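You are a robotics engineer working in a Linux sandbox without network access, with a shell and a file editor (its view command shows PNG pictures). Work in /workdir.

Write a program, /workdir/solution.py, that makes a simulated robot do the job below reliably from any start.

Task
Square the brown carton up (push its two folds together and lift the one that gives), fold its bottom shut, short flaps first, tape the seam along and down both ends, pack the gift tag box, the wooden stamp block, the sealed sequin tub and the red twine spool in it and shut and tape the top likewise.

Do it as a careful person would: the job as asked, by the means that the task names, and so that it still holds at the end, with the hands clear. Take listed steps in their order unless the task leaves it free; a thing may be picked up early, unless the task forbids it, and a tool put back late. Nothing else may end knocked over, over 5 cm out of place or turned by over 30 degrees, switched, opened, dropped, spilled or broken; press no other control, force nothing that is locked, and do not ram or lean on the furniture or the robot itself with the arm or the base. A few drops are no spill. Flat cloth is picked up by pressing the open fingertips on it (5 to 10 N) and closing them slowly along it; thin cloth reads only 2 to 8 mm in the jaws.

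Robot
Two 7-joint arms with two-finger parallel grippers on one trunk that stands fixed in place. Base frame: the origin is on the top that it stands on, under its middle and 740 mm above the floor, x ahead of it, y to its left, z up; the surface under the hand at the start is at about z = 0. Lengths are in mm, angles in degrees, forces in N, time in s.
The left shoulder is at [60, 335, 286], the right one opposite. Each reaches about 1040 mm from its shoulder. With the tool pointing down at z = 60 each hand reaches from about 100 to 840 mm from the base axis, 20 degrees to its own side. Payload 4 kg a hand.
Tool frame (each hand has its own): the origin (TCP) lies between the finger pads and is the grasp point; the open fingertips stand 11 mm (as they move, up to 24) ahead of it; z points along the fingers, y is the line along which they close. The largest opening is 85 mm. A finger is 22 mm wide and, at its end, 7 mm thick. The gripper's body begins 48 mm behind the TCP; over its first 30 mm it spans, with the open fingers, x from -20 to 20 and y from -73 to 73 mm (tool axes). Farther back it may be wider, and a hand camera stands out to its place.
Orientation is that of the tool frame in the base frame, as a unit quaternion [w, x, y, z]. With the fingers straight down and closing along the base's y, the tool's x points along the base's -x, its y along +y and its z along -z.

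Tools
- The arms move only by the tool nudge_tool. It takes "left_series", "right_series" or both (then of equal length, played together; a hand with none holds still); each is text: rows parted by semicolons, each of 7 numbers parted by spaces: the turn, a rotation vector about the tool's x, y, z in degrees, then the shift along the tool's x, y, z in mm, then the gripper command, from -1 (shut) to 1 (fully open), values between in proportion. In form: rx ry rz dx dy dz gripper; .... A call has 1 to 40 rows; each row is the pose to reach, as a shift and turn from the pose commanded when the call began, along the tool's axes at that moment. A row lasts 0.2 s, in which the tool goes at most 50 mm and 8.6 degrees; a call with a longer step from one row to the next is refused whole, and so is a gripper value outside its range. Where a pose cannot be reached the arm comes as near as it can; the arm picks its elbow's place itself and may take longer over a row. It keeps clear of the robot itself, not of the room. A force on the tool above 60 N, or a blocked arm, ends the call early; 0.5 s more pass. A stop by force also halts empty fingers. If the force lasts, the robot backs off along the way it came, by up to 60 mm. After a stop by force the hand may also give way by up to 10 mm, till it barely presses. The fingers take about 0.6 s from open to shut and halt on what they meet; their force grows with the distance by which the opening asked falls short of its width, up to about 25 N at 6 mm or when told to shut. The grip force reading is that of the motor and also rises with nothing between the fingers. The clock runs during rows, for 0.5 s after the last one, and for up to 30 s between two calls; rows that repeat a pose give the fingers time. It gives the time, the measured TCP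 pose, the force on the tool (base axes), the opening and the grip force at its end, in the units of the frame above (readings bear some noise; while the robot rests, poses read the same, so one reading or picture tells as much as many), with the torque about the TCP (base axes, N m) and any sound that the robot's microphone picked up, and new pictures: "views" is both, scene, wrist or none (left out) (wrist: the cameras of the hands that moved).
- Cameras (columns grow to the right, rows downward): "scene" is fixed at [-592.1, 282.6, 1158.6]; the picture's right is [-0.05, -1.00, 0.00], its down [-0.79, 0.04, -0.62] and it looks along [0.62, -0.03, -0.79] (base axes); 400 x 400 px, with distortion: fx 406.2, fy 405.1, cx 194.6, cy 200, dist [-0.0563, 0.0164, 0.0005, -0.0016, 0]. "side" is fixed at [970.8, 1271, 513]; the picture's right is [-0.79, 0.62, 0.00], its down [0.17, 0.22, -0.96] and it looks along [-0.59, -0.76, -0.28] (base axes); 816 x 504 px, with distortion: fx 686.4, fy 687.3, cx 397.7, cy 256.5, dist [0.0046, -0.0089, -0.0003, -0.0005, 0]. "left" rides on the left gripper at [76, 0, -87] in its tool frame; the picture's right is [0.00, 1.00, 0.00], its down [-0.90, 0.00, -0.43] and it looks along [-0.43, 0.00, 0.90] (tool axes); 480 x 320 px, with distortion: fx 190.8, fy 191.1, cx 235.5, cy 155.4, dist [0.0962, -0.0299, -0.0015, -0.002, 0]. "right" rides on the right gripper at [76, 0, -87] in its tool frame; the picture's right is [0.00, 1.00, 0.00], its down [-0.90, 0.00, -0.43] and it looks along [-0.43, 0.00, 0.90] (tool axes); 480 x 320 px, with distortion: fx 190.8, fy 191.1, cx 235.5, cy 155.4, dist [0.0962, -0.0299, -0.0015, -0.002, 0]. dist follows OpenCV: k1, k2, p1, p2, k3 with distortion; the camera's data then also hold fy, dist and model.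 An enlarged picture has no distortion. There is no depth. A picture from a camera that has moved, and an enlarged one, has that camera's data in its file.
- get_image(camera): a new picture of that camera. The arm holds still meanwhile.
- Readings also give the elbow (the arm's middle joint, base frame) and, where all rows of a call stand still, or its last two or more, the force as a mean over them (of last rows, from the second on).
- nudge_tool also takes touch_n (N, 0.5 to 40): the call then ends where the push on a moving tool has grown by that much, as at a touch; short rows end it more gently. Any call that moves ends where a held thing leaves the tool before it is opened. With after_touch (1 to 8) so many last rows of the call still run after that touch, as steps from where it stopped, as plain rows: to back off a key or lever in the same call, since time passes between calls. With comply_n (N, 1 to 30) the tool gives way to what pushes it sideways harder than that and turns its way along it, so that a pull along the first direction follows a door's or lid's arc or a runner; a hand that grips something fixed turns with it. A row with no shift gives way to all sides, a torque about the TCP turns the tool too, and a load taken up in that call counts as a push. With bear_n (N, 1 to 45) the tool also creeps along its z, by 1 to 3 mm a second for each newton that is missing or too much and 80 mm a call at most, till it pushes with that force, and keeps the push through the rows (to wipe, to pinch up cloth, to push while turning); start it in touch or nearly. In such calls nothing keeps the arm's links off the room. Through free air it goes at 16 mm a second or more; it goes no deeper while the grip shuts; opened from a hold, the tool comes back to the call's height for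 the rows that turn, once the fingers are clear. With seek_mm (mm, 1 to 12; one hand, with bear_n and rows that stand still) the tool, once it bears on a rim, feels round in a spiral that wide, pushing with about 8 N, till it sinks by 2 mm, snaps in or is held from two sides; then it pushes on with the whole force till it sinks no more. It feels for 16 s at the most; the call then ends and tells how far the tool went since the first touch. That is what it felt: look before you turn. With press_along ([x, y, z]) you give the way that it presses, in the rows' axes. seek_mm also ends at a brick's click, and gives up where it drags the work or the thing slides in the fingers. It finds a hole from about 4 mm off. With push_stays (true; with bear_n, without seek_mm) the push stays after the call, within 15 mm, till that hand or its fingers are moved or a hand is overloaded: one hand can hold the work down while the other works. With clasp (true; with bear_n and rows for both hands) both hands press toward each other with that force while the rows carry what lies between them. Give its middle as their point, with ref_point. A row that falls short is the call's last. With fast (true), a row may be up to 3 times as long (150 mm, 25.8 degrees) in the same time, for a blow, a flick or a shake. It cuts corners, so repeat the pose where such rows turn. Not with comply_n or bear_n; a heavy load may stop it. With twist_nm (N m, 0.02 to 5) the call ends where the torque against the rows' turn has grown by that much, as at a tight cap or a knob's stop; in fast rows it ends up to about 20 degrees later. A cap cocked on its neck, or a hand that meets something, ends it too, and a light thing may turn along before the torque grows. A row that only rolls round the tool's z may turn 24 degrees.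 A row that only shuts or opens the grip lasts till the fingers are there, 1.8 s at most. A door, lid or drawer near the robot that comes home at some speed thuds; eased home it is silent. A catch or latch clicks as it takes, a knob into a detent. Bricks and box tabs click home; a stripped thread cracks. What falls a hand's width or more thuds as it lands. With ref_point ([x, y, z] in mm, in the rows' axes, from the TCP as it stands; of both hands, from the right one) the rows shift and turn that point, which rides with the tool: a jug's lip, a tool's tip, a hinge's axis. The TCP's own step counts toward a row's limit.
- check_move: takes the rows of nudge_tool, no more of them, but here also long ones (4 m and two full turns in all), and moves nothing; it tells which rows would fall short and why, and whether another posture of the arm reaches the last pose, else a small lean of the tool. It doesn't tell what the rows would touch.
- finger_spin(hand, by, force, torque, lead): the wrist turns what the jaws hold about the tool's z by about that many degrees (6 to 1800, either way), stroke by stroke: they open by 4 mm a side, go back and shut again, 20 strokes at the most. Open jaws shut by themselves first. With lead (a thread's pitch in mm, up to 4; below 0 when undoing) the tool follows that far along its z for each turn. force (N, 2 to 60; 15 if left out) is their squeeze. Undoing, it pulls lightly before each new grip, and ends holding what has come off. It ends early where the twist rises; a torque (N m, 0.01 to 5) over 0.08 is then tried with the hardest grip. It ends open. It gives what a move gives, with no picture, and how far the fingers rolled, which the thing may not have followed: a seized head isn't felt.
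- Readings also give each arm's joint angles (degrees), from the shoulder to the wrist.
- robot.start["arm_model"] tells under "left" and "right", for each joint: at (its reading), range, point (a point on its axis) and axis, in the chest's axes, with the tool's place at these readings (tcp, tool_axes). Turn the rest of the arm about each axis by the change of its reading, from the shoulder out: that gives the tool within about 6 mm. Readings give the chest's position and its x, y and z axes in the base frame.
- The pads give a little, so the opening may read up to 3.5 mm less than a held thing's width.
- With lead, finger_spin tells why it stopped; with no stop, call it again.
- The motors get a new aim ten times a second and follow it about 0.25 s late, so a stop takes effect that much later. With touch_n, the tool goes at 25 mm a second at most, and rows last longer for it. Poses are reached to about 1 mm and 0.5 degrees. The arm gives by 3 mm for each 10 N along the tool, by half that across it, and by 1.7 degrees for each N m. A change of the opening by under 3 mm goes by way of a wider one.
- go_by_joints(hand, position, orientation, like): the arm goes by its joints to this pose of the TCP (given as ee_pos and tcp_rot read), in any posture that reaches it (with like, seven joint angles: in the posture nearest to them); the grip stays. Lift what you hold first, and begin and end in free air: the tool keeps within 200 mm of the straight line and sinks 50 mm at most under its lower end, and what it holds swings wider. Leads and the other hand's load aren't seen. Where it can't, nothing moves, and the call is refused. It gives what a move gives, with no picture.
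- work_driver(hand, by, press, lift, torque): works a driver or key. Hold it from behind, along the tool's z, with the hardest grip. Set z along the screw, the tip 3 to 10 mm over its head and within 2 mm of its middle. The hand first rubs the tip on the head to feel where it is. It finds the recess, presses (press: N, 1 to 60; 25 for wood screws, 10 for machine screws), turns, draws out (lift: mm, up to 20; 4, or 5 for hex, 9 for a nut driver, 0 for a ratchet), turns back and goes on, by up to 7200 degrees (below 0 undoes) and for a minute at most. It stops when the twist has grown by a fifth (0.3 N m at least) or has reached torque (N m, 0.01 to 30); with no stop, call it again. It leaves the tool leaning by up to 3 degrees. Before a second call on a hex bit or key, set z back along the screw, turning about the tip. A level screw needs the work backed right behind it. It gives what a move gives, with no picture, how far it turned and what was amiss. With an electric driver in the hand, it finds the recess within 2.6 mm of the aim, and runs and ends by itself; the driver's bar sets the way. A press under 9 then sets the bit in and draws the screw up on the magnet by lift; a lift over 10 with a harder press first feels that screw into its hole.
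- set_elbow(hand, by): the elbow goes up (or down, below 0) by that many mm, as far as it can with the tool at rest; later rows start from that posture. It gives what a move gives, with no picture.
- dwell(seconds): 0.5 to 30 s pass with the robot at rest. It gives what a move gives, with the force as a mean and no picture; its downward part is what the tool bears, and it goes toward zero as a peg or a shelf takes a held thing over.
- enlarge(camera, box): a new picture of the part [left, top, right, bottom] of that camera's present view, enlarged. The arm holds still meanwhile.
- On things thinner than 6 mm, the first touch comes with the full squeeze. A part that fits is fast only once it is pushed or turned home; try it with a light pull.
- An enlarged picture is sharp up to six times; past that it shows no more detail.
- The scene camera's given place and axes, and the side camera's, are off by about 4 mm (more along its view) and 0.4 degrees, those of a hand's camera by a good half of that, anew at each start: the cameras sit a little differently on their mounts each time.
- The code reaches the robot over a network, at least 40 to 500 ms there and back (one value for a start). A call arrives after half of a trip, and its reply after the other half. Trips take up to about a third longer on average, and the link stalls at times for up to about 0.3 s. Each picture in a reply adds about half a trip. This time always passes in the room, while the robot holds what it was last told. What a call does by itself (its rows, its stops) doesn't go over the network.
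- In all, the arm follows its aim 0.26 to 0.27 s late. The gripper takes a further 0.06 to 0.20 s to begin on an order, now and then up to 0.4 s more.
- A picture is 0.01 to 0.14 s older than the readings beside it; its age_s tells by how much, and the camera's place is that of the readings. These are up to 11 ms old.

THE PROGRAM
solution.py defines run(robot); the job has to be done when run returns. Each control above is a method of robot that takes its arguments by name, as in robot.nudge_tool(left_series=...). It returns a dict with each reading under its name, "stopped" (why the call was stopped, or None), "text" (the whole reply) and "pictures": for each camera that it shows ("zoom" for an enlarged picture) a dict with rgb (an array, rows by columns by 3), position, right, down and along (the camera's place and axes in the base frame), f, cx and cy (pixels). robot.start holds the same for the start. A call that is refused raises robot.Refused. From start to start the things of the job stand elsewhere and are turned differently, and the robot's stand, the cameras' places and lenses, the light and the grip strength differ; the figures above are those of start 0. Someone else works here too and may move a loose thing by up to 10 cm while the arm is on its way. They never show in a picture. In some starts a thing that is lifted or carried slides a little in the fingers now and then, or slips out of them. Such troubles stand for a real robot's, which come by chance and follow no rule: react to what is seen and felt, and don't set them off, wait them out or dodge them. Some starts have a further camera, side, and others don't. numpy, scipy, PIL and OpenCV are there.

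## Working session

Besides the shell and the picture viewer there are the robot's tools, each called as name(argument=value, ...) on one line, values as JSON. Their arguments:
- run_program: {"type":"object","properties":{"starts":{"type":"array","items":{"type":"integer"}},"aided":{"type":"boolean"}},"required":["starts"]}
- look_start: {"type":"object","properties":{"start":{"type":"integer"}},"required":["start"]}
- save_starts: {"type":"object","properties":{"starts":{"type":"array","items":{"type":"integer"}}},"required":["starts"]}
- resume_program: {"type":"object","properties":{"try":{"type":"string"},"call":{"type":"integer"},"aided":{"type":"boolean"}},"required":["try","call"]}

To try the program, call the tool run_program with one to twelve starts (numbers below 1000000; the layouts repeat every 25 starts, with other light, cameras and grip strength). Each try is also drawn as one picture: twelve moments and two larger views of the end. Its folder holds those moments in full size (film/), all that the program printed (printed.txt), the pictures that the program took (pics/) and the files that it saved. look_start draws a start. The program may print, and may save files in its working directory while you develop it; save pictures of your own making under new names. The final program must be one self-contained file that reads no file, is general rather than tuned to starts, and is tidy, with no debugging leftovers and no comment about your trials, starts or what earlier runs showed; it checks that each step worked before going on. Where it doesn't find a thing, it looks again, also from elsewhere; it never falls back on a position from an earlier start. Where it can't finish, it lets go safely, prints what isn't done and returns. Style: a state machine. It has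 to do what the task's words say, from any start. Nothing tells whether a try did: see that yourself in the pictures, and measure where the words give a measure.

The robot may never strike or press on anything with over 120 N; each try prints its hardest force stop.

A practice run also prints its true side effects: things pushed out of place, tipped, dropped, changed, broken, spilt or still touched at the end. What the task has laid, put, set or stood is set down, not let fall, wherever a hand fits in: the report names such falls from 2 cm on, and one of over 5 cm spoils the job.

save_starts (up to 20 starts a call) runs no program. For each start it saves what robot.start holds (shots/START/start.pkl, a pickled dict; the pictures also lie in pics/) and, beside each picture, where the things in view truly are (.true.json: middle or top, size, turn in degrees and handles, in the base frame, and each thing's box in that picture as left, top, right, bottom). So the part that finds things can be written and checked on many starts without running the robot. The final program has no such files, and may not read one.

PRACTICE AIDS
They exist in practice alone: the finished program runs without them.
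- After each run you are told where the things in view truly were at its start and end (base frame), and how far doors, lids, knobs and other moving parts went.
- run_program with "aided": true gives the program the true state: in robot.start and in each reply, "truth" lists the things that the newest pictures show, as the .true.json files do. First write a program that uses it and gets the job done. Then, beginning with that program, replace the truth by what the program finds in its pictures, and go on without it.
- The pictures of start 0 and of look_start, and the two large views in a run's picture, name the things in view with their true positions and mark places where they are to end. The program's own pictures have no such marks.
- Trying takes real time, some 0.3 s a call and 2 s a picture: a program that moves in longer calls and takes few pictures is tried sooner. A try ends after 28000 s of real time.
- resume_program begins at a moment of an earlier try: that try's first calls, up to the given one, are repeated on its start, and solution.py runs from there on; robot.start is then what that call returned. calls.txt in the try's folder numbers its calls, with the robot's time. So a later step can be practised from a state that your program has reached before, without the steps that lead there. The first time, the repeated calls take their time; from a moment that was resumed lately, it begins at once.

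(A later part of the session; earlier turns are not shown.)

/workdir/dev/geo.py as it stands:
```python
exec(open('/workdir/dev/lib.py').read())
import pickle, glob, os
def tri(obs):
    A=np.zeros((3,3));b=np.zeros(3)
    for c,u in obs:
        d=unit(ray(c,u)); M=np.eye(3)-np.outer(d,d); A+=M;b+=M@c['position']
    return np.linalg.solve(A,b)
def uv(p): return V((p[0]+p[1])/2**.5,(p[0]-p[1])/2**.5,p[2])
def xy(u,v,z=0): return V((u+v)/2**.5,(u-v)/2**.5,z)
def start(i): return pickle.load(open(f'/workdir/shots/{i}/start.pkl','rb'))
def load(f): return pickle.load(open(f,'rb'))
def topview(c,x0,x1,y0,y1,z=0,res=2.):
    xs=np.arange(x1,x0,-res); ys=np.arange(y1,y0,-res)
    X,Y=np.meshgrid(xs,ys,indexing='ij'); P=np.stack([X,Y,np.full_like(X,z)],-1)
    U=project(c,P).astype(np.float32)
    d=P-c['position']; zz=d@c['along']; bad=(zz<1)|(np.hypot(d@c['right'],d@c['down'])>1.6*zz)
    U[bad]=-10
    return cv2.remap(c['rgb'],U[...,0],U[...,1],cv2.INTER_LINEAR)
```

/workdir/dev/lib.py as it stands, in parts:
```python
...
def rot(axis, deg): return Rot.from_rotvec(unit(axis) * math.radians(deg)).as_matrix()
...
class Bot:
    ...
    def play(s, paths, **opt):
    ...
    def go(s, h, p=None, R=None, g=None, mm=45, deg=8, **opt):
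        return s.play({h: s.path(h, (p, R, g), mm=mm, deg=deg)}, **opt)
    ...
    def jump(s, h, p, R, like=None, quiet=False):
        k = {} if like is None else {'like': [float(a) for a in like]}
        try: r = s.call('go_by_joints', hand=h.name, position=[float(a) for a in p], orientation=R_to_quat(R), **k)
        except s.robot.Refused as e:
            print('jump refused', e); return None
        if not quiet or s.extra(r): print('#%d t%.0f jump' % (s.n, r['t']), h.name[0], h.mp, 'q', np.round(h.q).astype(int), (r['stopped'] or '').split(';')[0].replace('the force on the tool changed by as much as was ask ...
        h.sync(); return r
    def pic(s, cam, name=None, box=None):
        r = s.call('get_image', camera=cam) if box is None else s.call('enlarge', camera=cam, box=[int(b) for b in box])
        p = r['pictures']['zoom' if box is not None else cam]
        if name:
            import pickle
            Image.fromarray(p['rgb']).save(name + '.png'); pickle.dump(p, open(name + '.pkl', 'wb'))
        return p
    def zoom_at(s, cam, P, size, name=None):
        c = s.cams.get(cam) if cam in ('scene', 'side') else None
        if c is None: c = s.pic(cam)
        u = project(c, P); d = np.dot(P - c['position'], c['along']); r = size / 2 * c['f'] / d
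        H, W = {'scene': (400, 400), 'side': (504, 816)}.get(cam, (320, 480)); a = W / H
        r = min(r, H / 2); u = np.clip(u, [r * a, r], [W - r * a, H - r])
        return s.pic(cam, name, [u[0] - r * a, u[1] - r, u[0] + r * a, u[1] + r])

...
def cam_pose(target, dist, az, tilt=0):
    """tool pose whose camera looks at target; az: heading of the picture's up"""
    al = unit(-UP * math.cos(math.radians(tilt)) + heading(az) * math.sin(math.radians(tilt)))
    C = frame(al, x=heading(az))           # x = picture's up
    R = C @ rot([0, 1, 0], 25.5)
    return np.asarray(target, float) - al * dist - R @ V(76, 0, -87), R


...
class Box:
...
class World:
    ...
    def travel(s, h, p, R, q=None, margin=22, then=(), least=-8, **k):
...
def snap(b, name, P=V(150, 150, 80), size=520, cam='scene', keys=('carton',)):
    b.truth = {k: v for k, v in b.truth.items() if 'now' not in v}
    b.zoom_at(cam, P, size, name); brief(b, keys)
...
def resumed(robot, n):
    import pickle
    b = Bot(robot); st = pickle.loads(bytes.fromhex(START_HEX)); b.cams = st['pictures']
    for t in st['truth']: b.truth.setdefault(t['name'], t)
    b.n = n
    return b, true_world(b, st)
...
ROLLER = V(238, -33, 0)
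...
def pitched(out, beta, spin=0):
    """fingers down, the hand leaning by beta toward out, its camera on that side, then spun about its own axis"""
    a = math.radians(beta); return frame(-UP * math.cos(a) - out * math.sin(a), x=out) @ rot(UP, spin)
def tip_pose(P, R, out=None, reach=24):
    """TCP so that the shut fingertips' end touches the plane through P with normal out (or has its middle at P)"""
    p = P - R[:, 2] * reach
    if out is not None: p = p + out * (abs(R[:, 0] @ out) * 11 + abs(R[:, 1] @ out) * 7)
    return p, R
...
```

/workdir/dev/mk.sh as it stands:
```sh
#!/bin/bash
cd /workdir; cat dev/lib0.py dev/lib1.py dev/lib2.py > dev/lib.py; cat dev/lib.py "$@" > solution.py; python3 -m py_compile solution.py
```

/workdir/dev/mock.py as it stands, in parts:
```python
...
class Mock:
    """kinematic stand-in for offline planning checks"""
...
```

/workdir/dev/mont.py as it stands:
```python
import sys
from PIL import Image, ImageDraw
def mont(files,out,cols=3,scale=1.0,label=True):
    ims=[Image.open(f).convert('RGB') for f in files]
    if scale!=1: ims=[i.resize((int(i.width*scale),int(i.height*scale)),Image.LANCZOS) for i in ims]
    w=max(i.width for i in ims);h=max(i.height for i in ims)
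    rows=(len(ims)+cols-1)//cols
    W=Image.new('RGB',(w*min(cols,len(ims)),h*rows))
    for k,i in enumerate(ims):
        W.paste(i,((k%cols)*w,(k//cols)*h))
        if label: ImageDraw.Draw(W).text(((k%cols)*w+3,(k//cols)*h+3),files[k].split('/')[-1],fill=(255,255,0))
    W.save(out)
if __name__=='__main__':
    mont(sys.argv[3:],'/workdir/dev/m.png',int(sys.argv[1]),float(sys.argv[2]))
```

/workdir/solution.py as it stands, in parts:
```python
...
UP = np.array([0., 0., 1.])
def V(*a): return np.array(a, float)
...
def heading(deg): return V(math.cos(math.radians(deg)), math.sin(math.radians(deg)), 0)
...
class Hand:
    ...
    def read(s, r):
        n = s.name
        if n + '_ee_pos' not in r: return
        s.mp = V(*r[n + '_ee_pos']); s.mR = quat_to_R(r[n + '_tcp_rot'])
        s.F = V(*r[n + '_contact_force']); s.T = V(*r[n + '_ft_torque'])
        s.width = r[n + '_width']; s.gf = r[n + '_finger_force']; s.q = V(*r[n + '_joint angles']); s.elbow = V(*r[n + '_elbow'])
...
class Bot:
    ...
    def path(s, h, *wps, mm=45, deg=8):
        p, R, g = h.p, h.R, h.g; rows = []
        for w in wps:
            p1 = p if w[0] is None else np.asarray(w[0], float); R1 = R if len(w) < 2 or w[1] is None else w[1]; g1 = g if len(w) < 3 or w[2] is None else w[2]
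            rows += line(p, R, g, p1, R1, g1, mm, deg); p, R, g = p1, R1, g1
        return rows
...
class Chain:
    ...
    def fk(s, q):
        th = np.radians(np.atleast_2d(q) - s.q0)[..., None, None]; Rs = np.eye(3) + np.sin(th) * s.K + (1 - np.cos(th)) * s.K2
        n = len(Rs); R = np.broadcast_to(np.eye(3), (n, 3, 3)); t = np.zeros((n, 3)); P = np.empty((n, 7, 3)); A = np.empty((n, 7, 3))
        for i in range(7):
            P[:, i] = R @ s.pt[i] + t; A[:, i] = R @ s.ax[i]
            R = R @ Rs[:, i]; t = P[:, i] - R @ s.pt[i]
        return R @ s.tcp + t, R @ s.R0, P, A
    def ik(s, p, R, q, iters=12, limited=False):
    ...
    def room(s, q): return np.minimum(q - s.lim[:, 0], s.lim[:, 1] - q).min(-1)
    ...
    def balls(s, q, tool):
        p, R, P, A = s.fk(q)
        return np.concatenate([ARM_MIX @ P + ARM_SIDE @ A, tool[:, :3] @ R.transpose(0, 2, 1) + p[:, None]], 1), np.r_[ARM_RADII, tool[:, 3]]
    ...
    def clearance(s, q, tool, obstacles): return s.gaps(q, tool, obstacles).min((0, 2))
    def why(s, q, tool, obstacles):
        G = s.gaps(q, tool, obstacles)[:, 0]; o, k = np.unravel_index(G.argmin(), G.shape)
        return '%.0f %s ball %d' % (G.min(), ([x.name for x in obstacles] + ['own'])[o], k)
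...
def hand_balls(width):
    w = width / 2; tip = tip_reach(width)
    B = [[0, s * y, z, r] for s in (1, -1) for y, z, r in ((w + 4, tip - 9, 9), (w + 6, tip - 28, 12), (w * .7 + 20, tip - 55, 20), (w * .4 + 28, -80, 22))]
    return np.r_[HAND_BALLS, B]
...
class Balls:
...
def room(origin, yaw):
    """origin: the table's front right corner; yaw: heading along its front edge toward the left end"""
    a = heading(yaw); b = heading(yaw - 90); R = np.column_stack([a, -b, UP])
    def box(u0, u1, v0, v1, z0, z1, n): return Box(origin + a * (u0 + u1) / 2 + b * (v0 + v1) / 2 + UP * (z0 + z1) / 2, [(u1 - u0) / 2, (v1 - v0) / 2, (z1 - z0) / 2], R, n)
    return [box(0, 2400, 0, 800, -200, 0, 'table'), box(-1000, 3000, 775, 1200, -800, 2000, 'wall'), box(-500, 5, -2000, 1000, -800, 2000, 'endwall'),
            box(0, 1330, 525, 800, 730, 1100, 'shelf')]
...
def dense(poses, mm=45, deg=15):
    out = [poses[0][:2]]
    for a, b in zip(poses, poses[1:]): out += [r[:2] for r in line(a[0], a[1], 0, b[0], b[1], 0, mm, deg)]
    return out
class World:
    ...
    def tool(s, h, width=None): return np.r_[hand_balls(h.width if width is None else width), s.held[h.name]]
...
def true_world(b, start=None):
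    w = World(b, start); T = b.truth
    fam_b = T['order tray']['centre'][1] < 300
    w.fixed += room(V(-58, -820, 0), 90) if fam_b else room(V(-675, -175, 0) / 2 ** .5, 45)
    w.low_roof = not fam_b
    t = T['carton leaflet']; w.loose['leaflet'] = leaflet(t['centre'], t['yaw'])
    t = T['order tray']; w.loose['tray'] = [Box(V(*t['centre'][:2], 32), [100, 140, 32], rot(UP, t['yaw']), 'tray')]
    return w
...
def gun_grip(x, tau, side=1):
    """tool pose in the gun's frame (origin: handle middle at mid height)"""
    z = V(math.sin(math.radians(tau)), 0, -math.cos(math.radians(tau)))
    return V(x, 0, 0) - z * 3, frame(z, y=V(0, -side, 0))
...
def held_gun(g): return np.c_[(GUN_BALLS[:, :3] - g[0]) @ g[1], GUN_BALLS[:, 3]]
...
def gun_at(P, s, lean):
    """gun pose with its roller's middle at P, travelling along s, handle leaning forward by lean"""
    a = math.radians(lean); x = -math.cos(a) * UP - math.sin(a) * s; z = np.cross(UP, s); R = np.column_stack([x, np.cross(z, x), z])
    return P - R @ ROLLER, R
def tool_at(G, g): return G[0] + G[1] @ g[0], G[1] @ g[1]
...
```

View /workdir/dev/m.png

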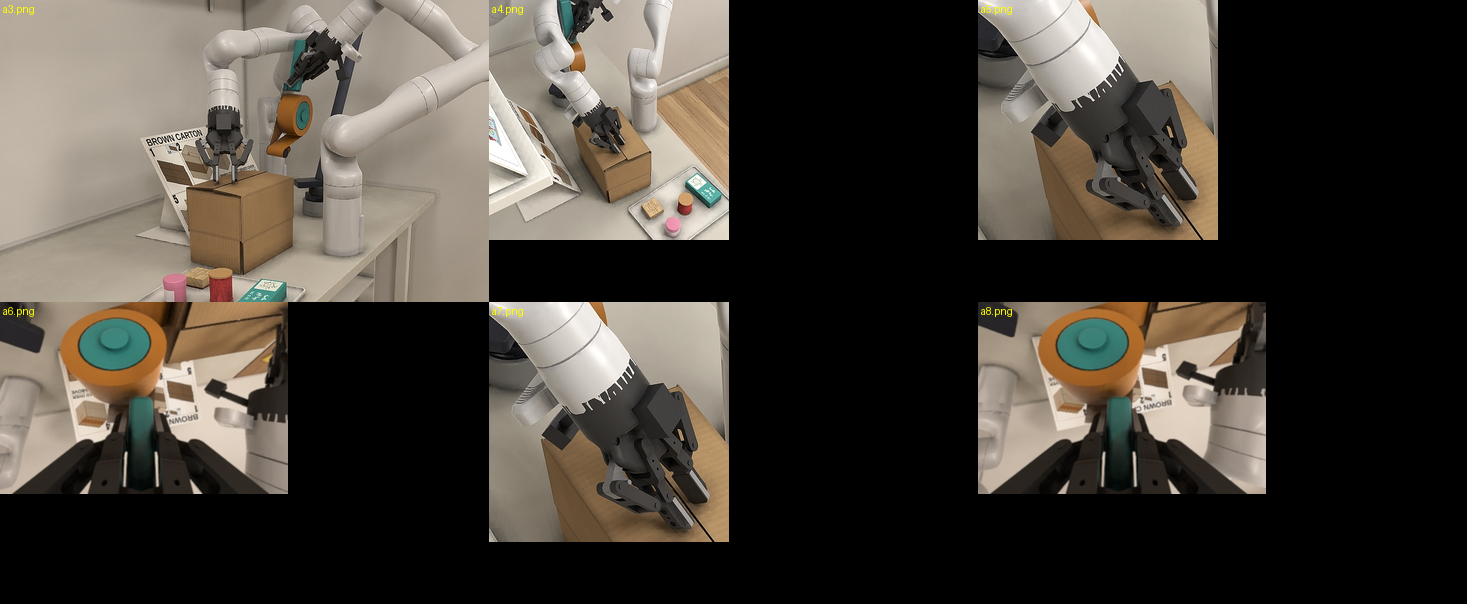

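```bash
cd /workdir; tail -3 runs/038_start13/calls.txt; cat > dev/t.py <<'EOF'
exec(open('/workdir/dev/geo.py').read())
import sys; sys.path[:0]=['/workdir/dev','/workdir']; from mock import Mock
import solution as S, itertools,time
b=Bot(Mock(13,S)); w=true_world(b)
C=V(293,285,0); s=heading(45); H=180; g=gun_grip(45,50,1); w.held['left']=held_gun(g)
T=lambda a,z,l: tool_at(gun_at(C+s*a+UP*z,s,l),g)
q=V(0,-62,-17,132,-30,70,-142); cl=w.ch['left']; cr=w.ch['right']; QL=[]
for p,R in dense([T(-126,H-15,-12),T(-126,H+12,-10),T(-60,H+12,0)]): q=cl.ik(p,R,q)[0][0]; QL.append(q)
B,r=cl.balls(np.array(QL),w.tool(b.L,22)); o=Balls(B.reshape(-1,3),np.tile(r,len(B)),'left')
for p,R in dense([T(-60,H+12,0),T(0,H+12,0),T(126,H+12,30),T(126,H-50,52)]): q=cl.ik(p,R,q)[0][0]; print(np.round(q),cl.why(q,w.tool(b.L,22),w.fixed[:4]))
q0=V(-89,-53,-116,75,108,-62,60); p,R=[x[0] for x in cr.fk(q0)[:2]]
for d in range(0,60,8):
    q=cr.ik(p,R,q0+V(-d*.5,d*.5,-d,0,d*.5,0,0))[0][0]; print(np.round(q),cr.fk(q)[2][0,3],cr.why(q,hand_balls(30),[o]),cr.why(q,hand_balls(30),w.fixed))
EOF
python3 dev/t.py
```

```text
165 294.7 s nudge_tool
166 295.0 s enlarge
167 295.6 s get_image
[   7.  -44.    8.  127.  -23.   68. -132.] 72 own ball 38
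[  10.  -41.   14.  127.  -22.   66. -128.] 81 own ball 38
[  12.  -37.   20.  125.  -21.   65. -124.] 94 own ball 38
[  17.  -31.   32.  122.  -22.   67. -118.] 112 own ball 23
[  23.  -23.   46.  118.  -25.   71. -111.] 121 own ball 38
[  32.  -14.   64.  112.  -30.   79. -101.] 131 own ball 38
[ 19.   9.  75. 106. -44. 100. -81.] 157 own ball 38
[  6.  23.  74.  98. -51. 114. -75.] 155 own ball 38
[ -3.  32.  69.  89. -56. 122. -77.] 152 own ball 38
[ -9.  40.  65.  85. -59. 126. -77.] 146 own ball 38
[-14.  48.  61.  81. -62. 130. -79.] 137 own ball 38
[-19.  56.  58.  74. -66. 133. -84.] 128 own ball 38
[ -89.  -53. -116.   75.  108.  -62.   60.] [ 39.5   9.2 534.4] -4 left ball 26 59 mast ball 9
[ -91.  -50. -122.   75.  113.  -58.   59.] [ 50.3  -2.  549.6] -4 left ball 26 69 mast ball 9
[ -93.  -48. -128.   75.  118.  -55.   57.] [ 62.4 -13.2 563.2] -4 left ball 26 82 mast ball 9
[ -96.  -46. -135.   75.  123.  -51.   55.] [ 75.5 -24.3 574.9] -4 left ball 26 96 mast ball 9
[ -99.  -44. -141.   76.  129.  -48.   52.] [ 89.  -34.9 584.7] -4 left ball 26 111 mast ball 9
[-102.  -43. -148.   76.  134.  -45.   49.] [102.7 -44.9 592.7] -5 left ball 26 127 mast ball 9
[-105.  -42. -154.   76.  140.  -43.   46.] [117.  -54.1 598.8] -4 left ball 26 126 shelf ball 10
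[-109.  -41. -161.   76.  146.  -41.   42.] [130.8 -62.9 603.5] -4 left ball 26 112 shelf ball 10
```

```bash
cd /workdir; cat > dev/e3.py <<'EOF'
def run(robot):
    b,w=resumed(robot,167); L,R_=b.L,b.R; L.g=-1; R_.g=30/42.5-1
    C=V(295,287,0); s=heading(45); ey=heading(-45)
    g=gun_grip(45,50,1); w.held['left']=held_gun(g)
    T=lambda a,z,l: tool_at(gun_at(C+s*a+UP*z,s,l),g); H=180
    b.go(R_,R_.p-UP*8,mm=3)
    p,R=R_.p,R_.R; b.jump(R_,R_.mp,R_.mR,like=V(-99,-44,-141,76,129,-48,52)); b.go(R_,p,R)
    snap(b,'a0',C+UP*200,400,'side')
    b.play({L:b.path(L,T(-124,H,-12),T(-121,H+7,-10),T(-113,H+10,-8),T(-90,H+9,-4),mm=4,deg=2)})
    snap(b,'a1',C+UP*200,300,'side')
    b.go(R_,R_.p+UP*30,g=-1); Rr=pitched(ey,35); P=C+ey*52+s*20+UP*H
    b.go(R_,*tip_pose(P+UP*25,Rr,UP)); b.go(R_,*tip_pose(P-UP*6,Rr,UP),mm=5)
    snap(b,'a2',C+UP*200,400,'side')
    for k,(a,l) in enumerate([(-30,0),(40,0),(108,10)]):
        b.go(L,*T(a,H+9,l),mm=8); snap(b,'a%d'%(k+3),C+UP*200,400,'side')
EOF
dev/mk.sh dev/hex_start.py dev/e3.py
```

```text
(no output)
```

resume_program(try="038_start13", call=167, aided=true)

```text
start 13: the program ran to its end; ended at 324 s after 16 calls; force stops 0; side effects: order box back bottom is still touched; tape gun is still touched; picture: runs/039_start13/film.png
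truly, at the start (base frame, mm): brown carton middle [113.0, 198.0, 2.0], turned -135.0 degrees; gift tag box middle [307.0, 579.0, 20.0], turned 48.0 degrees; brown carton inside top [82.0, 230.0, 79.0], turned -135.0 degrees; wooden stamp block middle [396.0, 427.0, 16.0], turned 41.0 degrees; sealed sequin tub middle [458.0, 497.0, 29.0], turned 45.0 degrees; red twine spool middle [375.0, 526.0, 34.0], turned -135.0 degrees; carton leaflet middle [325.0, -14.0, 133.0], turned -135.0 degrees; order tray middle [371.0, 515.0, 5.0], turned 45.0 degrees
truly, at the end (base frame, mm): brown carton middle [241.0, 341.0, 127.0], turned -135.0 degrees; gift tag box middle [322.0, 585.0, 20.0], turned 53.0 degrees; brown carton inside top [296.0, 287.0, 171.0], turned -135.0 degrees; wooden stamp block middle [421.0, 440.0, 16.0], turned 45.0 degrees; sealed sequin tub middle [478.0, 514.0, 29.0], turned 49.0 degrees; red twine spool middle [393.0, 538.0, 34.0], turned -130.0 degrees; brown carton back bottom flap middle [319.0, 256.0, 178.0], turned to 88.1 degrees (shut 90.0, open 0.0); teal tape gun middle [357.0, 346.0, 345.0], turned -130.0 degrees; brown carton back wall middle [346.0, 229.0, 126.0], turned to 92.6 degrees (shut 90.0, open 0.0); brown carton left bottom flap middle [345.0, 339.0, 172.0], turned to 92.4 degrees (shut 90.0, open 0.0); brown carton front bottom flap middle [269.0, 315.0, 179.0], turned to 87.9 degrees (shut 90.0, open 0.0); brown carton right bottom flap middle [243.0, 231.0, 172.0], turned to 91.8 degrees (shut 90.0, open 0.0); brown carton left wall middle [372.0, 365.0, 126.0], turned to 87.4 degrees (shut 90.0, open 0.0); brown carton right wall middle [215.0, 205.0, 127.0], turned to 87.4 degrees (shut 90.0, open 0.0); brown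 carton back top flap middle [346.0, 229.0, 38.0], turned to 0.7 degrees (shut 90.0, open 0.0); brown carton left top flap middle [372.0, 365.0, 42.0], turned to 0.0 degrees (shut 90.0, open 0.0)
truly, parts that move: brown carton left bottom flap turns from 90 (shut) to 0 (open) degrees: 92.5 at the start, 92.4 to 92.5 on the way, 92.4 at the end; brown carton back bottom flap turns from 90 (shut) to 0 (open) degrees: 88.6 at the start, 83.8 to 90.3 on the way, 88.1 at the end; brown carton front bottom flap turns from 90 (shut) to 0 (open) degrees: 88.9 at the start, 84.9 to 90.3 on the way, 87.9 at the end; brown carton left wall turns from 90 (shut) to 0 (open) degrees: 87.4 at the start, 87.4 to 87.5 on the way, 87.4 at the end; brown carton back wall turns from 90 (shut) to 0 (open) degrees: 92.6 at the start, 92.5 to 92.6 on the way, 92.6 at the end; brown carton left top flap turns from 90 (shut) to 0 (open) degrees: 0 at the start, 0 to 0 on the way, 0 at the end; brown carton back top flap turns from 90 (shut) to 0 (open) degrees: 1.4 at the start, 0.7 to 3.2 on the way, 0.7 at the end; brown carton front top flap turns from 90 (shut) to 0 (open) degrees: 0.6 at the start, 0.6 to 1.6 on the way, 1 at the end
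#168 t297 r [335.  317.3 204.8] err 2.4/0.2 F [ 1.5 -0.1  6.7] w 28.3 q [ -89  -53 -117   76  106  -60   61]  
#169 t299 jump r [336.8 317.6 209.6] q [ -97  -45 -137   76  122  -48   56]  
#170 t300 r [336.6 317.8 205.1] err 2.9/0.4 F [2.4 1.1 7.3] w 28.0 q [ -97  -45 -137   76  122  -49   56]  
    brown carton [243, 342, 126] yaw -135 tilt 90, back B=89.4, front B=89.6, left B=92.5, left wall=87.5, right B=91.8, right wall=87.5
#172 t306 l [198.1 192.2 383. ] err 1.8/1.1 F [ 0.8 -0.1 -3.6] w 21.9 q [   3  -50   -3  128  -25   68 -136]  
    brown carton [242, 341, 126] yaw -135 tilt 90, back B=90.3, front B=90.3, left B=92.5, left wall=87.5, right B=91.8, right wall=87.5
#174 t308 r [333.8 316.8 226.9] err 6.0/0.7 F [0.5 0.  0.4] w 0.0 q [ -96  -45 -134   73  124  -53   52]  heard: rip
#175 t311 r [355.4 254.3 232. ] err 1.1/0.2 F [ 0.3 -1.3 -0.3] w 0.0 q [-123  -51 -150   54  122  -88  106]  
#176 t313 r [355.6 254.5 205. ] err 5.0/0.2 F [-0.6 -1.5  6. ] w 0.0 q [-122  -53 -149   57  121  -86  109]  
    brown carton [242, 341, 126] yaw -135 tilt 90, back B=88.1, front B=88, left B=92.4, left wall=87.4, right B=91.8, right wall=87.4
#178 t316 l [250.1 244.  387.1] err 3.0/1.1 F [ 0.   1.  -3.9] w 21.9 q [   9  -40   13  127  -22   66 -127]  
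    brown carton [242, 341, 127] yaw -135 tilt 90, back B=88.1, front B=88, left B=92.4, left wall=87.4, right B=91.8, right wall=87.4
#180 t320 l [299.6 294.2 388.6] err 4.5/1.0 F [ 0.7 -0.1 -3.8] w 21.9 q [  15  -33   28  123  -20   64 -118]  heard: snap
    brown carton [241, 341, 127] yaw -135 tilt 90, back B=88.1, front B=88, left B=92.4, left wall=87.4, right B=91.8, right wall=87.4
#182 t324 l [371.1 366.9 393. ] err 6.1/1.2 F [ 0.7 -0.9 -4.2] w 21.9 q [ 32 -14  65 109 -30  77 -98]  
    brown carton [241, 341, 127] yaw -135 tilt 90, back B=88.1, front B=87.9, left B=92.4, left wall=87.4, right B=91.8, right wall=87.4
```

```bash
cd /workdir; head -8 runs/039_start13/printed.txt | cut -c1-200; python3 dev/mont.py 3 0.6 runs/039_start13/a[0-8].png
```

```text
#168 t297 r [335.  317.3 204.8] err 2.4/0.2 F [ 1.5 -0.1  6.7] w 28.3 q [ -89  -53 -117   76  106  -60   61]  
#169 t299 jump r [336.8 317.6 209.6] q [ -97  -45 -137   76  122  -48   56]  
#170 t300 r [336.6 317.8 205.1] err 2.9/0.4 F [2.4 1.1 7.3] w 28.0 q [ -97  -45 -137   76  122  -49   56]  
    brown carton [243, 342, 126] yaw -135 tilt 90, back B=89.4, front B=89.6, left B=92.5, left wall=87.5, right B=91.8, right wall=87.5
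#172 t306 l [198.1 192.2 383. ] err 1.8/1.1 F [ 0.8 -0.1 -3.6] w 21.9 q [   3  -50   -3  128  -25   68 -136]  
    brown carton [242, 341, 126] yaw -135 tilt 90, back B=90.3, front B=90.3, left B=92.5, left wall=87.5, right B=91.8, right wall=87.5
#174 t308 r [333.8 316.8 226.9] err 6.0/0.7 F [0.5 0.  0.4] w 0.0 q [ -96  -45 -134   73  124  -53   52]  heard: rip
#175 t311 r [355.4 254.3 232. ] err 1.1/0.2 F [ 0.3 -1.3 -0.3] w 0.0 q [-123  -51 -150   54  122  -88  106]  
```

View /workdir/dev/m.png

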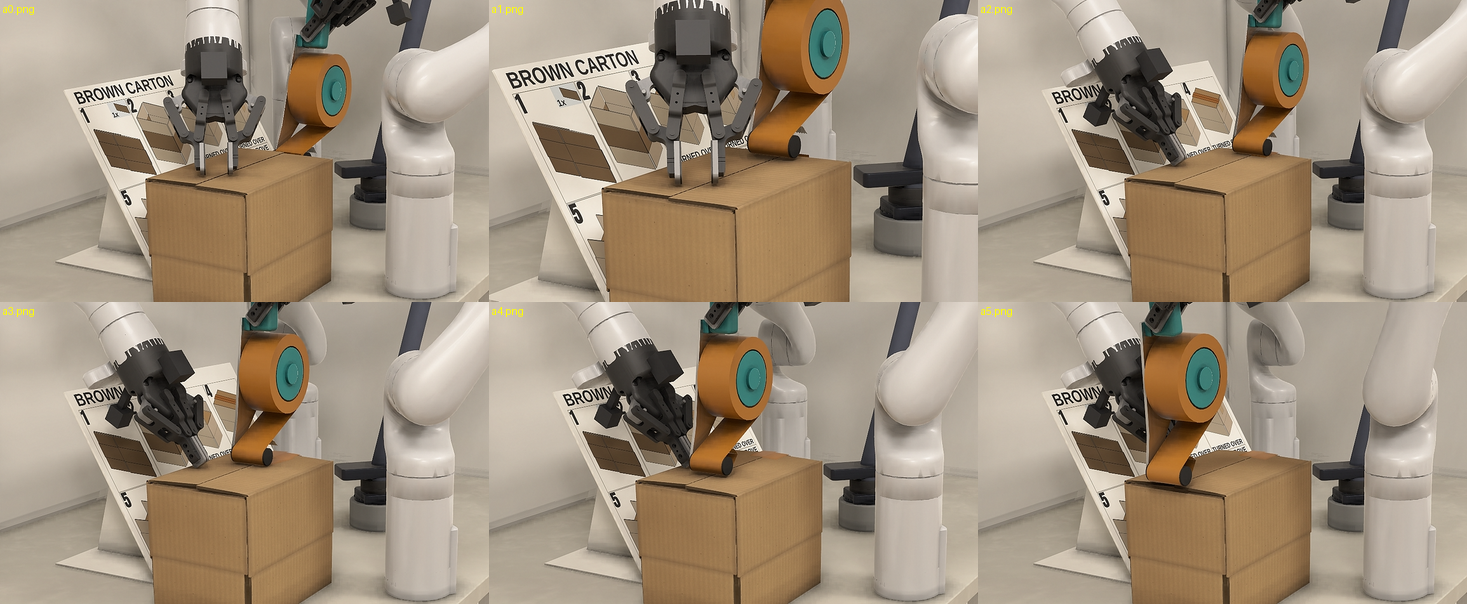

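```bash
cd /workdir; tail -1 runs/039_start13/calls.txt; grep -n "heard" -r runs/039_start13/calls.txt | head; cat > dev/e3.py <<'EOF'
def run(robot):
    b,w=resumed(robot,183); L,R_=b.L,b.R; L.g=-1; R_.g=-1
    C=V(295,287,0); s=heading(45); ey=heading(-45)
    b.zoom_at('scene',C+UP*180,260,'a0')
    b.go(L,L.p+UP*50+s*60,mm=10); snap(b,'a1',C+UP*160,250,'side')
    b.go(R_,R_.p+UP*80+ey*30,mm=10); snap(b,'a2',C+UP*160,250,'side'); b.zoom_at('scene',C+UP*180,260,'a3')
    p,R=cam_pose(C-s*112+UP*165,200,45,50); w.loose['box']=[Box(C+UP*90,[115,80,90],rot(UP,44),'box')]
    g=gun_grip(45,50,1); w.held['left']=held_gun(g)
    w.travel(R_,p,R); b.pic('right','a4'); b.zoom_at('right',C-s*112+UP*165,140,'a5')
EOF
dev/mk.sh dev/hex_start.py dev/e3.py
```

```text
183 324.1 s enlarge
```

resume_program(try="039_start13", call=183, aided=true)

```text
start 13: the program crashed; ended at 332 s after 6 calls; force stops 0; side effects: tape gun is still touched; picture: runs/040_start13/film.png
truly, at the start (base frame, mm): brown carton middle [113.0, 198.0, 2.0], turned -135.0 degrees; gift tag box middle [307.0, 579.0, 20.0], turned 48.0 degrees; brown carton inside top [82.0, 230.0, 79.0], turned -135.0 degrees; wooden stamp block middle [396.0, 427.0, 16.0], turned 41.0 degrees; sealed sequin tub middle [458.0, 497.0, 29.0], turned 45.0 degrees; red twine spool middle [375.0, 526.0, 34.0], turned -135.0 degrees; carton leaflet middle [325.0, -14.0, 133.0], turned -135.0 degrees; order tray middle [371.0, 515.0, 5.0], turned 45.0 degrees
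truly, at the end (base frame, mm): brown carton middle [241.0, 341.0, 127.0], turned -135.0 degrees; gift tag box middle [322.0, 585.0, 20.0], turned 53.0 degrees; brown carton inside top [296.0, 287.0, 171.0], turned -135.0 degrees; wooden stamp block middle [421.0, 440.0, 16.0], turned 45.0 degrees; sealed sequin tub middle [478.0, 514.0, 29.0], turned 49.0 degrees; red twine spool middle [393.0, 538.0, 34.0], turned -130.0 degrees; teal tape gun middle [400.0, 389.0, 394.0], turned -131.0 degrees; brown carton back bottom flap middle [319.0, 256.0, 178.0], turned to 88.1 degrees (shut 90.0, open 0.0); brown carton left bottom flap middle [345.0, 339.0, 172.0], turned to 92.4 degrees (shut 90.0, open 0.0); brown carton back wall middle [346.0, 229.0, 127.0], turned to 92.6 degrees (shut 90.0, open 0.0); brown carton front bottom flap middle [269.0, 314.0, 179.0], turned to 87.9 degrees (shut 90.0, open 0.0); brown carton right bottom flap middle [243.0, 231.0, 172.0], turned to 91.8 degrees (shut 90.0, open 0.0); brown carton left wall middle [373.0, 365.0, 127.0], turned to 87.4 degrees (shut 90.0, open 0.0); brown carton right wall middle [215.0, 205.0, 127.0], turned to 87.4 degrees (shut 90.0, open 0.0); brown carton back top flap middle [346.0, 229.0, 38.0], turned to 0.7 degrees (shut 90.0, open 0.0); brown carton left top flap middle [373.0, 365.0, 42.0], turned to 0.0 degrees (shut 90.0, open 0.0)
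truly, parts that move: brown carton left bottom flap turns from 90 (shut) to 0 (open) degrees: 92.5 at the start, 92.4 to 92.5 on the way, 92.4 at the end; brown carton back bottom flap turns from 90 (shut) to 0 (open) degrees: 83.8 at the start, 83.8 to 90.3 on the way, 88.1 at the end; brown carton front bottom flap turns from 90 (shut) to 0 (open) degrees: 85 at the start, 85 to 90.3 on the way, 87.9 at the end; brown carton left wall turns from 90 (shut) to 0 (open) degrees: 87.4 at the start, 87.4 to 87.5 on the way, 87.4 at the end; brown carton back wall turns from 90 (shut) to 0 (open) degrees: 92.6 at the start, 92.5 to 92.6 on the way, 92.6 at the end; brown carton right bottom flap turns from 90 (shut) to 0 (open) degrees: 91.9 at the start, 91.8 to 91.9 on the way, 91.8 at the end; brown carton left top flap turns from 90 (shut) to 0 (open) degrees: 0 at the start, 0 to 0 on the way, 0 at the end; brown carton right wall turns from 90 (shut) to 0 (open) degrees: 87.4 at the start, 87.4 to 87.5 on the way, 87.4 at the end
#185 t327 l [414.1 410.2 443.1] err 1.0/0.0 F [-0.6 -0.3 -4.2] w 22.1 q [ 22   8  79  93 -46 101 -83]  
    brown carton [241, 341, 127] yaw -135 tilt 90, back B=88.1, front B=87.9, left B=92.4, left wall=87.4, right B=91.8, right wall=87.4
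#187 t330 r [376.9 232.7 281.3] err 3.6/0.3 F [-0.6  0.2 -0.6] w 0.0 q [-125  -50 -146   48  121  -96  104]  
    brown carton [241, 341, 127] yaw -135 tilt 90, back B=88.1, front B=87.9, left B=92.4, left wall=87.4, right B=91.8, right wall=87.4
posture right [ -23.  -72. -107.  135.  158.   21.  120.] score -37 -37 mast ball 18 joint room 10
Traceback (most recent call last):
  File "solution.py", line 370, in run
    w.travel(R_,p,R); b.pic('right','a4'); b.zoom_at('right',C-s*112+UP*165,140,'a5')
    ~~~~~~~~^^^^^^^^
  File "solution.py", line 288, in travel
    if not path: raise RuntimeError('no way %s' % tried)
                 ^^^^^^^^^^^^^^^^^^^^^^^^^^^^^^^^^^^^^^^
RuntimeError: no way []
```

```bash
cd /workdir; python3 dev/mont.py 3 0.6 runs/040_start13/a[0-8].png
```

```text
(no output)
```

View /workdir/dev/m.png

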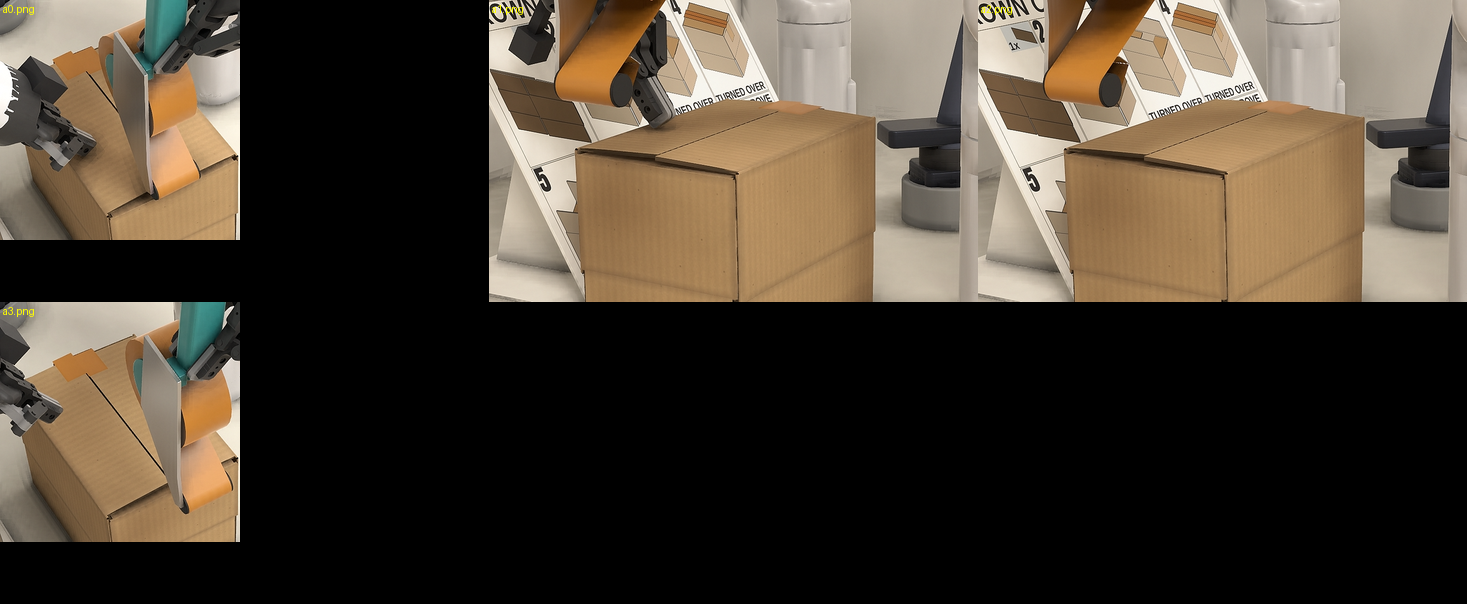

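```bash
cd /workdir
cat > dev/t.py <<'EOF'
exec(open('/workdir/dev/geo.py').read())
import sys; sys.path[:0]=['/workdir/dev','/workdir']; from mock import Mock
import solution as S, itertools,time
b=Bot(Mock(13,S)); w=true_world(b)
C=V(295,287,0); s=heading(45); H=180; g=gun_grip(45,50,1); w.held['left']=held_gun(g)
T=lambda a,z,l: tool_at(gun_at(C+s*a+UP*z,s,l),g)
cl=w.ch['left']
q0=V(3,-50,-3,128,-25,68,-136); p,R=T(-90,H+10,-4)
for d in range(0,100,10):
    q0=cl.ik(p,R,q0+V(8,0,-3,0,3,0,0))[0][0]; q=q0; m=99; c=99
    for pp,RR in dense([T(-90,H+12,-4),T(60,H+12,0),T(126,H+12,40),T(126,H-45,50)],20,5):
        q=cl.ik(pp,RR,q)[0][0]; m=min(m,cl.room(q)); c=min(c,cl.clearance(q,w.tool(b.L,22),w.fixed[:4])[0])
    print(np.round(q0),np.round(q),'%.0f %.0f'%(m,c))
EOF
python3 dev/t.py
```

```text
[   7.  -50.   -2.  128.  -23.   67. -140.] [ 107.  -54.  127.   75.  -14.   93. -128.] 17 60
[  11.  -50.   -2.  128.  -21.   66. -144.] [ 106.  -56.  124.   75.  -12.   93. -130.] 17 61
[  15.  -50.   -3.  128.  -19.   64. -148.] [ 105.  -57.  120.   75.   -9.   92. -133.] 17 62
[  19.  -49.   -3.  128.  -16.   63. -152.] [ 104.  -59.  116.   75.   -6.   92. -135.] 17 63
[  22.  -49.   -3.  128.  -14.   62. -156.] [ 103.  -61.  112.   75.   -4.   91. -138.] 17 64
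[  26.  -49.   -3.  128.  -11.   61. -161.] [ 102.  -63.  109.   75.   -1.   91. -140.] 14 64
[  30.  -49.   -3.  128.   -9.   61. -165.] [ 102.  -65.  105.   75.    2.   91. -143.] 10 65
[  33.  -49.   -3.  128.   -6.   60. -169.] [ 101.  -67.  102.   75.    4.   91. -146.] 6 66
[  37.  -49.   -4.  128.   -3.   60. -173.] [ 101.  -69.   98.   75.    7.   91. -148.] 2 67
[  40.  -48.   -4.  128.   -1.   60. -177.] [ 101.  -71.   95.   75.   10.   92. -151.] -2 68
```

```bash
cd /workdir; cat > dev/e3.py <<'EOF'
def run(robot):
    b,w=resumed(robot,176); L,R_=b.L,b.R; L.g=-1; R_.g=-1
    C=V(295,287,0); s=heading(45); ey=heading(-45)
    g=gun_grip(45,50,1); w.held['left']=held_gun(g)
    T=lambda a,z,l: tool_at(gun_at(C+s*a+UP*z,s,l),g); H=180
    def where():
        R=L.mR@g[1].T; P=L.mp-R@g[0]+R@ROLLER-C; print('     roller a %.1f side %.1f z %.1f T'%(P@s,P@ey,P[2]),L.T*10)
    where(); b.go(R_,R_.p-UP*9,mm=3)
    b.jump(L,L.mp,L.mR,like=V(22,-49,-3,128,-14,62,-156)); where()
    for k,(a,z,l) in enumerate([(-85,9,0),(-50,9,0),(0,9,0),(60,8,0),(105,6,35)]):
        b.go(L,*T(a,H+z,l),mm=8,deg=4); where()
    snap(b,'a0',C+UP*180,300,'side')
    b.play({L:b.path(L,T(113,H+6,42),T(119,H+3,48),T(121,H-5,50),mm=4,deg=3)}); where()
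    snap(b,'a1',C+UP*180,300,'side')
    b.go(L,*T(121,H-25,50),mm=5); where()
    b.go(L,*T(121,H-45,50),mm=5); where(); snap(b,'a2',C+UP*160+s*110,200,'side')
    for k,l in enumerate((40,30,20)):
        b.go(L,*T(124,H-45,l),mm=5,deg=3); where(); snap(b,'a%d'%(k+3),C+UP*160+s*110,200,'side')
EOF
dev/mk.sh dev/hex_start.py dev/e3.py
```

```text
(no output)
```

resume_program(try="039_start13", call=176, aided=true)

```text
start 13: the program ran to its end; ended at 348 s after 19 calls; force stops 0; side effects: order box back bottom is still touched; tape gun is still touched; picture: runs/041_start13/film.png
truly, at the start (base frame, mm): brown carton middle [113.0, 198.0, 2.0], turned -135.0 degrees; gift tag box middle [307.0, 579.0, 20.0], turned 48.0 degrees; brown carton inside top [82.0, 230.0, 79.0], turned -135.0 degrees; wooden stamp block middle [396.0, 427.0, 16.0], turned 41.0 degrees; sealed sequin tub middle [458.0, 497.0, 29.0], turned 45.0 degrees; red twine spool middle [375.0, 526.0, 34.0], turned -135.0 degrees; carton leaflet middle [325.0, -14.0, 133.0], turned -135.0 degrees; order tray middle [371.0, 515.0, 5.0], turned 45.0 degrees
truly, at the end (base frame, mm): brown carton middle [241.0, 342.0, 126.0], turned -134.0 degrees; gift tag box middle [322.0, 585.0, 20.0], turned 53.0 degrees; brown carton inside top [295.0, 289.0, 171.0], turned -134.0 degrees; wooden stamp block middle [421.0, 440.0, 16.0], turned 45.0 degrees; sealed sequin tub middle [478.0, 514.0, 29.0], turned 49.0 degrees; red twine spool middle [393.0, 538.0, 34.0], turned -130.0 degrees; brown carton back bottom flap middle [318.0, 257.0, 178.0], turned to 88.4 degrees (shut 90.0, open 0.0); teal tape gun middle [389.0, 378.0, 289.0], turned -135.0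 degrees; brown carton back wall middle [346.0, 230.0, 126.0], turned to 92.5 degrees (shut 90.0, open 0.0); brown carton left bottom flap middle [344.0, 340.0, 172.0], turned to 92.4 degrees (shut 90.0, open 0.0); brown carton front bottom flap middle [268.0, 316.0, 178.0], turned to 88.1 degrees (shut 90.0, open 0.0); brown carton right bottom flap middle [243.0, 233.0, 172.0], turned to 91.8 degrees (shut 90.0, open 0.0); brown carton left wall middle [372.0, 366.0, 126.0], turned to 87.5 degrees (shut 90.0, open 0.0); brown carton right wall middle [215.0, 207.0, 126.0], turned to 87.5 degrees (shut 90.0, open 0.0); brown carton back top flap middle [346.0, 230.0, 38.0], turned to -0.3 degrees (shut 90.0, open 0.0); brown carton left top flap middle [372.0, 366.0, 41.0], turned to 0.0 degrees (shut 90.0, open 0.0)
truly, parts that move: brown carton left bottom flap turns from 90 (shut) to 0 (open) degrees: 92.5 at the start, 92.4 to 92.5 on the way, 92.4 at the end; brown carton back bottom flap turns from 90 (shut) to 0 (open) degrees: 83.8 at the start, 83.8 to 90.3 on the way, 88.4 at the end; brown carton front bottom flap turns from 90 (shut) to 0 (open) degrees: 85 at the start, 85 to 90.3 on the way, 88.1 at the end; brown carton left wall turns from 90 (shut) to 0 (open) degrees: 87.4 at the start, 87.4 to 87.5 on the way, 87.5 at the end; brown carton back wall turns from 90 (shut) to 0 (open) degrees: 92.6 at the start, 92.5 to 92.6 on the way, 92.5 at the end; brown carton right bottom flap turns from 90 (shut) to 0 (open) degrees: 91.9 at the start, 91.8 to 91.9 on the way, 91.8 at the end; brown carton left top flap turns from 90 (shut) to 0 (open) degrees: 0 at the start, 0 to 0 on the way, 0 at the end; brown carton right wall turns from 90 (shut) to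 0 (open) degrees: 87.4 at the start, 87.4 to 87.5 on the way, 87.5 at the end
-0.5 -0.9  4. ] w 22.1 q [  23  -45   12  128  -14   62 -145]  heard: rip
     roller a -48.4 side 0.5 z 191.1 T [ 1.6 -1.  -0.1]
#181 t322 l [270.6 264.6 386.3] err 2.1/0.3 F [-0.8 -0.4  3.4] w 22.1 q [  28  -41   23  126  -11   61 -138]  heard: rip
     roller a 0.9 side 0.9 z 191.2 T [ 1.8 -0.5 -0.2]
#182 t324 l [313.  307.6 386. ] err 2.7/0.4 F [-0.4 -0.5  5.5] w 22.1 q [  34  -37   36  122   -8   60 -130]  heard: rip, rip
     roller a 61.6 side 0.3 z 190.9 T [ 2.1 -0.2  0.1]
#183 t329 l [427.3 422.  367.5] err 2.8/1.2 F [-0.9 -0.4  5.7] w 22.1 q [  91  -43  104   88  -10   85 -132]  heard: rip, rip
     roller a 100.4 side 0.1 z 190.3 T [-5.4  5.8 -0.6]
    brown carton [241, 343, 126] yaw -135 tilt 90, back B=88.3, front B=88.1, left B=92.4, left wall=87.5, right B=91.8, right wall=87.5
#185 t334 l [470.5 464.4 326. ] err 0.6/0.6 F [ 0.5  0.7 -4.8] w 22.1 q [ 103  -56  113   74   -8   94 -138]  
     roller a 122.7 side 0.3 z 173.8 T [ 2.8 -2.9  0.4]
    brown carton [241, 343, 126] yaw -135 tilt 90, back B=88.4, front B=88.1, left B=92.4, left wall=87.5, right B=91.8, right wall=87.5
#187 t337 l [470.5 464.9 307.3] err 1.6/0.6 F [ 1.1  0.5 -4.4] w 22.1 q [ 103  -58  114   75   -7   93 -137]  
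     roller a 123.0 side 1.3 z 155.2 T [ 3.8 -3.6  0.2]
#188 t338 l [469.8 465.3 287.3] err 1.6/0.7 F [ 1.9  1.  -5.5] w 22.1 q [ 103  -59  115   77   -6   91 -135]  
     roller a 123.0 side 0.4 z 135.1 T [ 4.5 -4.3  0. ]
    brown carton [241, 343, 126] yaw -135 tilt 90, back B=88.4, front B=88.1, left B=92.4, left wall=87.5, right B=91.8, right wall=87.5
#190 t341 l [453.1 446.8 306.5] err 1.1/0.4 F [-0.1  0.9 -4.4] w 22.1 q [  98  -52  110   85   -6   84 -131]  
     roller a 123.8 side 0.2 z 136.1 T [ 2.7 -2.7  0.1]
    brown carton [241, 343, 126] yaw -135 tilt 90, back B=88.4, front B=88.1, left B=92.4, left wall=87.5, right B=91.8, right wall=87.5
#192 t344 l [431.2 426.5 321.8] err 2.2/1.1 F [ 3.5  2.9 -4.9] w 22.1 q [  88  -44  103   96   -6   75 -126]  heard: snap
     roller a 129.3 side 0.4 z 134.9 T [ 4.4 -6.8 -0.4]
    brown carton [241, 343, 126] yaw -135 tilt 90, back B=88.4, front B=88.1, left B=92.4, left wall=87.5, right B=91.8, right wall=87.5
#194 t347 l [409.4 404.4 332.6] err 5.0/1.7 F [5.  5.8 1.6] w 22.1 q [  77  -36   93  106   -8   67 -120]  
     roller a 133.8 side 0.8 z 136.8 T [ 7.4 -7.3 -0.4]
    brown carton [241, 342, 126] yaw -134 tilt 90, back B=88.4, front B=88.1, left B=92.4, left wall=87.5, right B=91.8, right wall=87.5
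```

```bash
cd /workdir; head -15 runs/041_start13/printed.txt | cut -c1-200;  python3 dev/mont.py 3 0.6 runs/041_start13/a[0-8].png
```

```text
     roller a -85.3 side 2.2 z 191.5 T [ 1.1 -0.6 -0.3]
#177 t314 r [354.8 255.2 204.8] err 9.1/0.5 F [-3.7 -5.  17.1] w 0.0 q [-122  -53 -149   57  120  -86  110]  
#178 t316 jump l [198.2 192.3 383.1] q [  18  -50   -4  128  -16   63 -152]  
     roller a -85.7 side 1.5 z 191.4 T [ 1.1 -0.5 -0.6]
#179 t318 l [210.  204.9 386.3] err 2.0/0.4 F [-0.4 -0.3  3.4] w 22.1 q [  20  -47    4  128  -16   64 -149]  
     roller a -84.0 side 0.7 z 191.2 T [ 2.1 -0.5  0. ]
#180 t319 l [235.  229.8 386.1] err 1.8/0.5 F [-0.5 -0.9  4. ] w 22.1 q [  23  -45   12  128  -14   62 -145]  heard: rip
     roller a -48.4 side 0.5 z 191.1 T [ 1.6 -1.  -0.1]
#181 t322 l [270.6 264.6 386.3] err 2.1/0.3 F [-0.8 -0.4  3.4] w 22.1 q [  28  -41   23  126  -11   61 -138]  heard: rip
     roller a 0.9 side 0.9 z 191.2 T [ 1.8 -0.5 -0.2]
#182 t324 l [313.  307.6 386. ] err 2.7/0.4 F [-0.4 -0.5  5.5] w 22.1 q [  34  -37   36  122   -8   60 -130]  heard: rip, rip
     roller a 61.6 side 0.3 z 190.9 T [ 2.1 -0.2  0.1]
#183 t329 l [427.3 422.  367.5] err 2.8/1.2 F [-0.9 -0.4  5.7] w 22.1 q [  91  -43  104   88  -10   85 -132]  heard: rip, rip
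     roller a 100.4 side 0.1 z 190.3 T [-5.4  5.8 -0.6]
    brown carton [241, 343, 126] yaw -135 tilt 90, back B=88.3, front B=88.1, left B=92.4, left wall=87.5, right B=91.8, right wall=87.5
```

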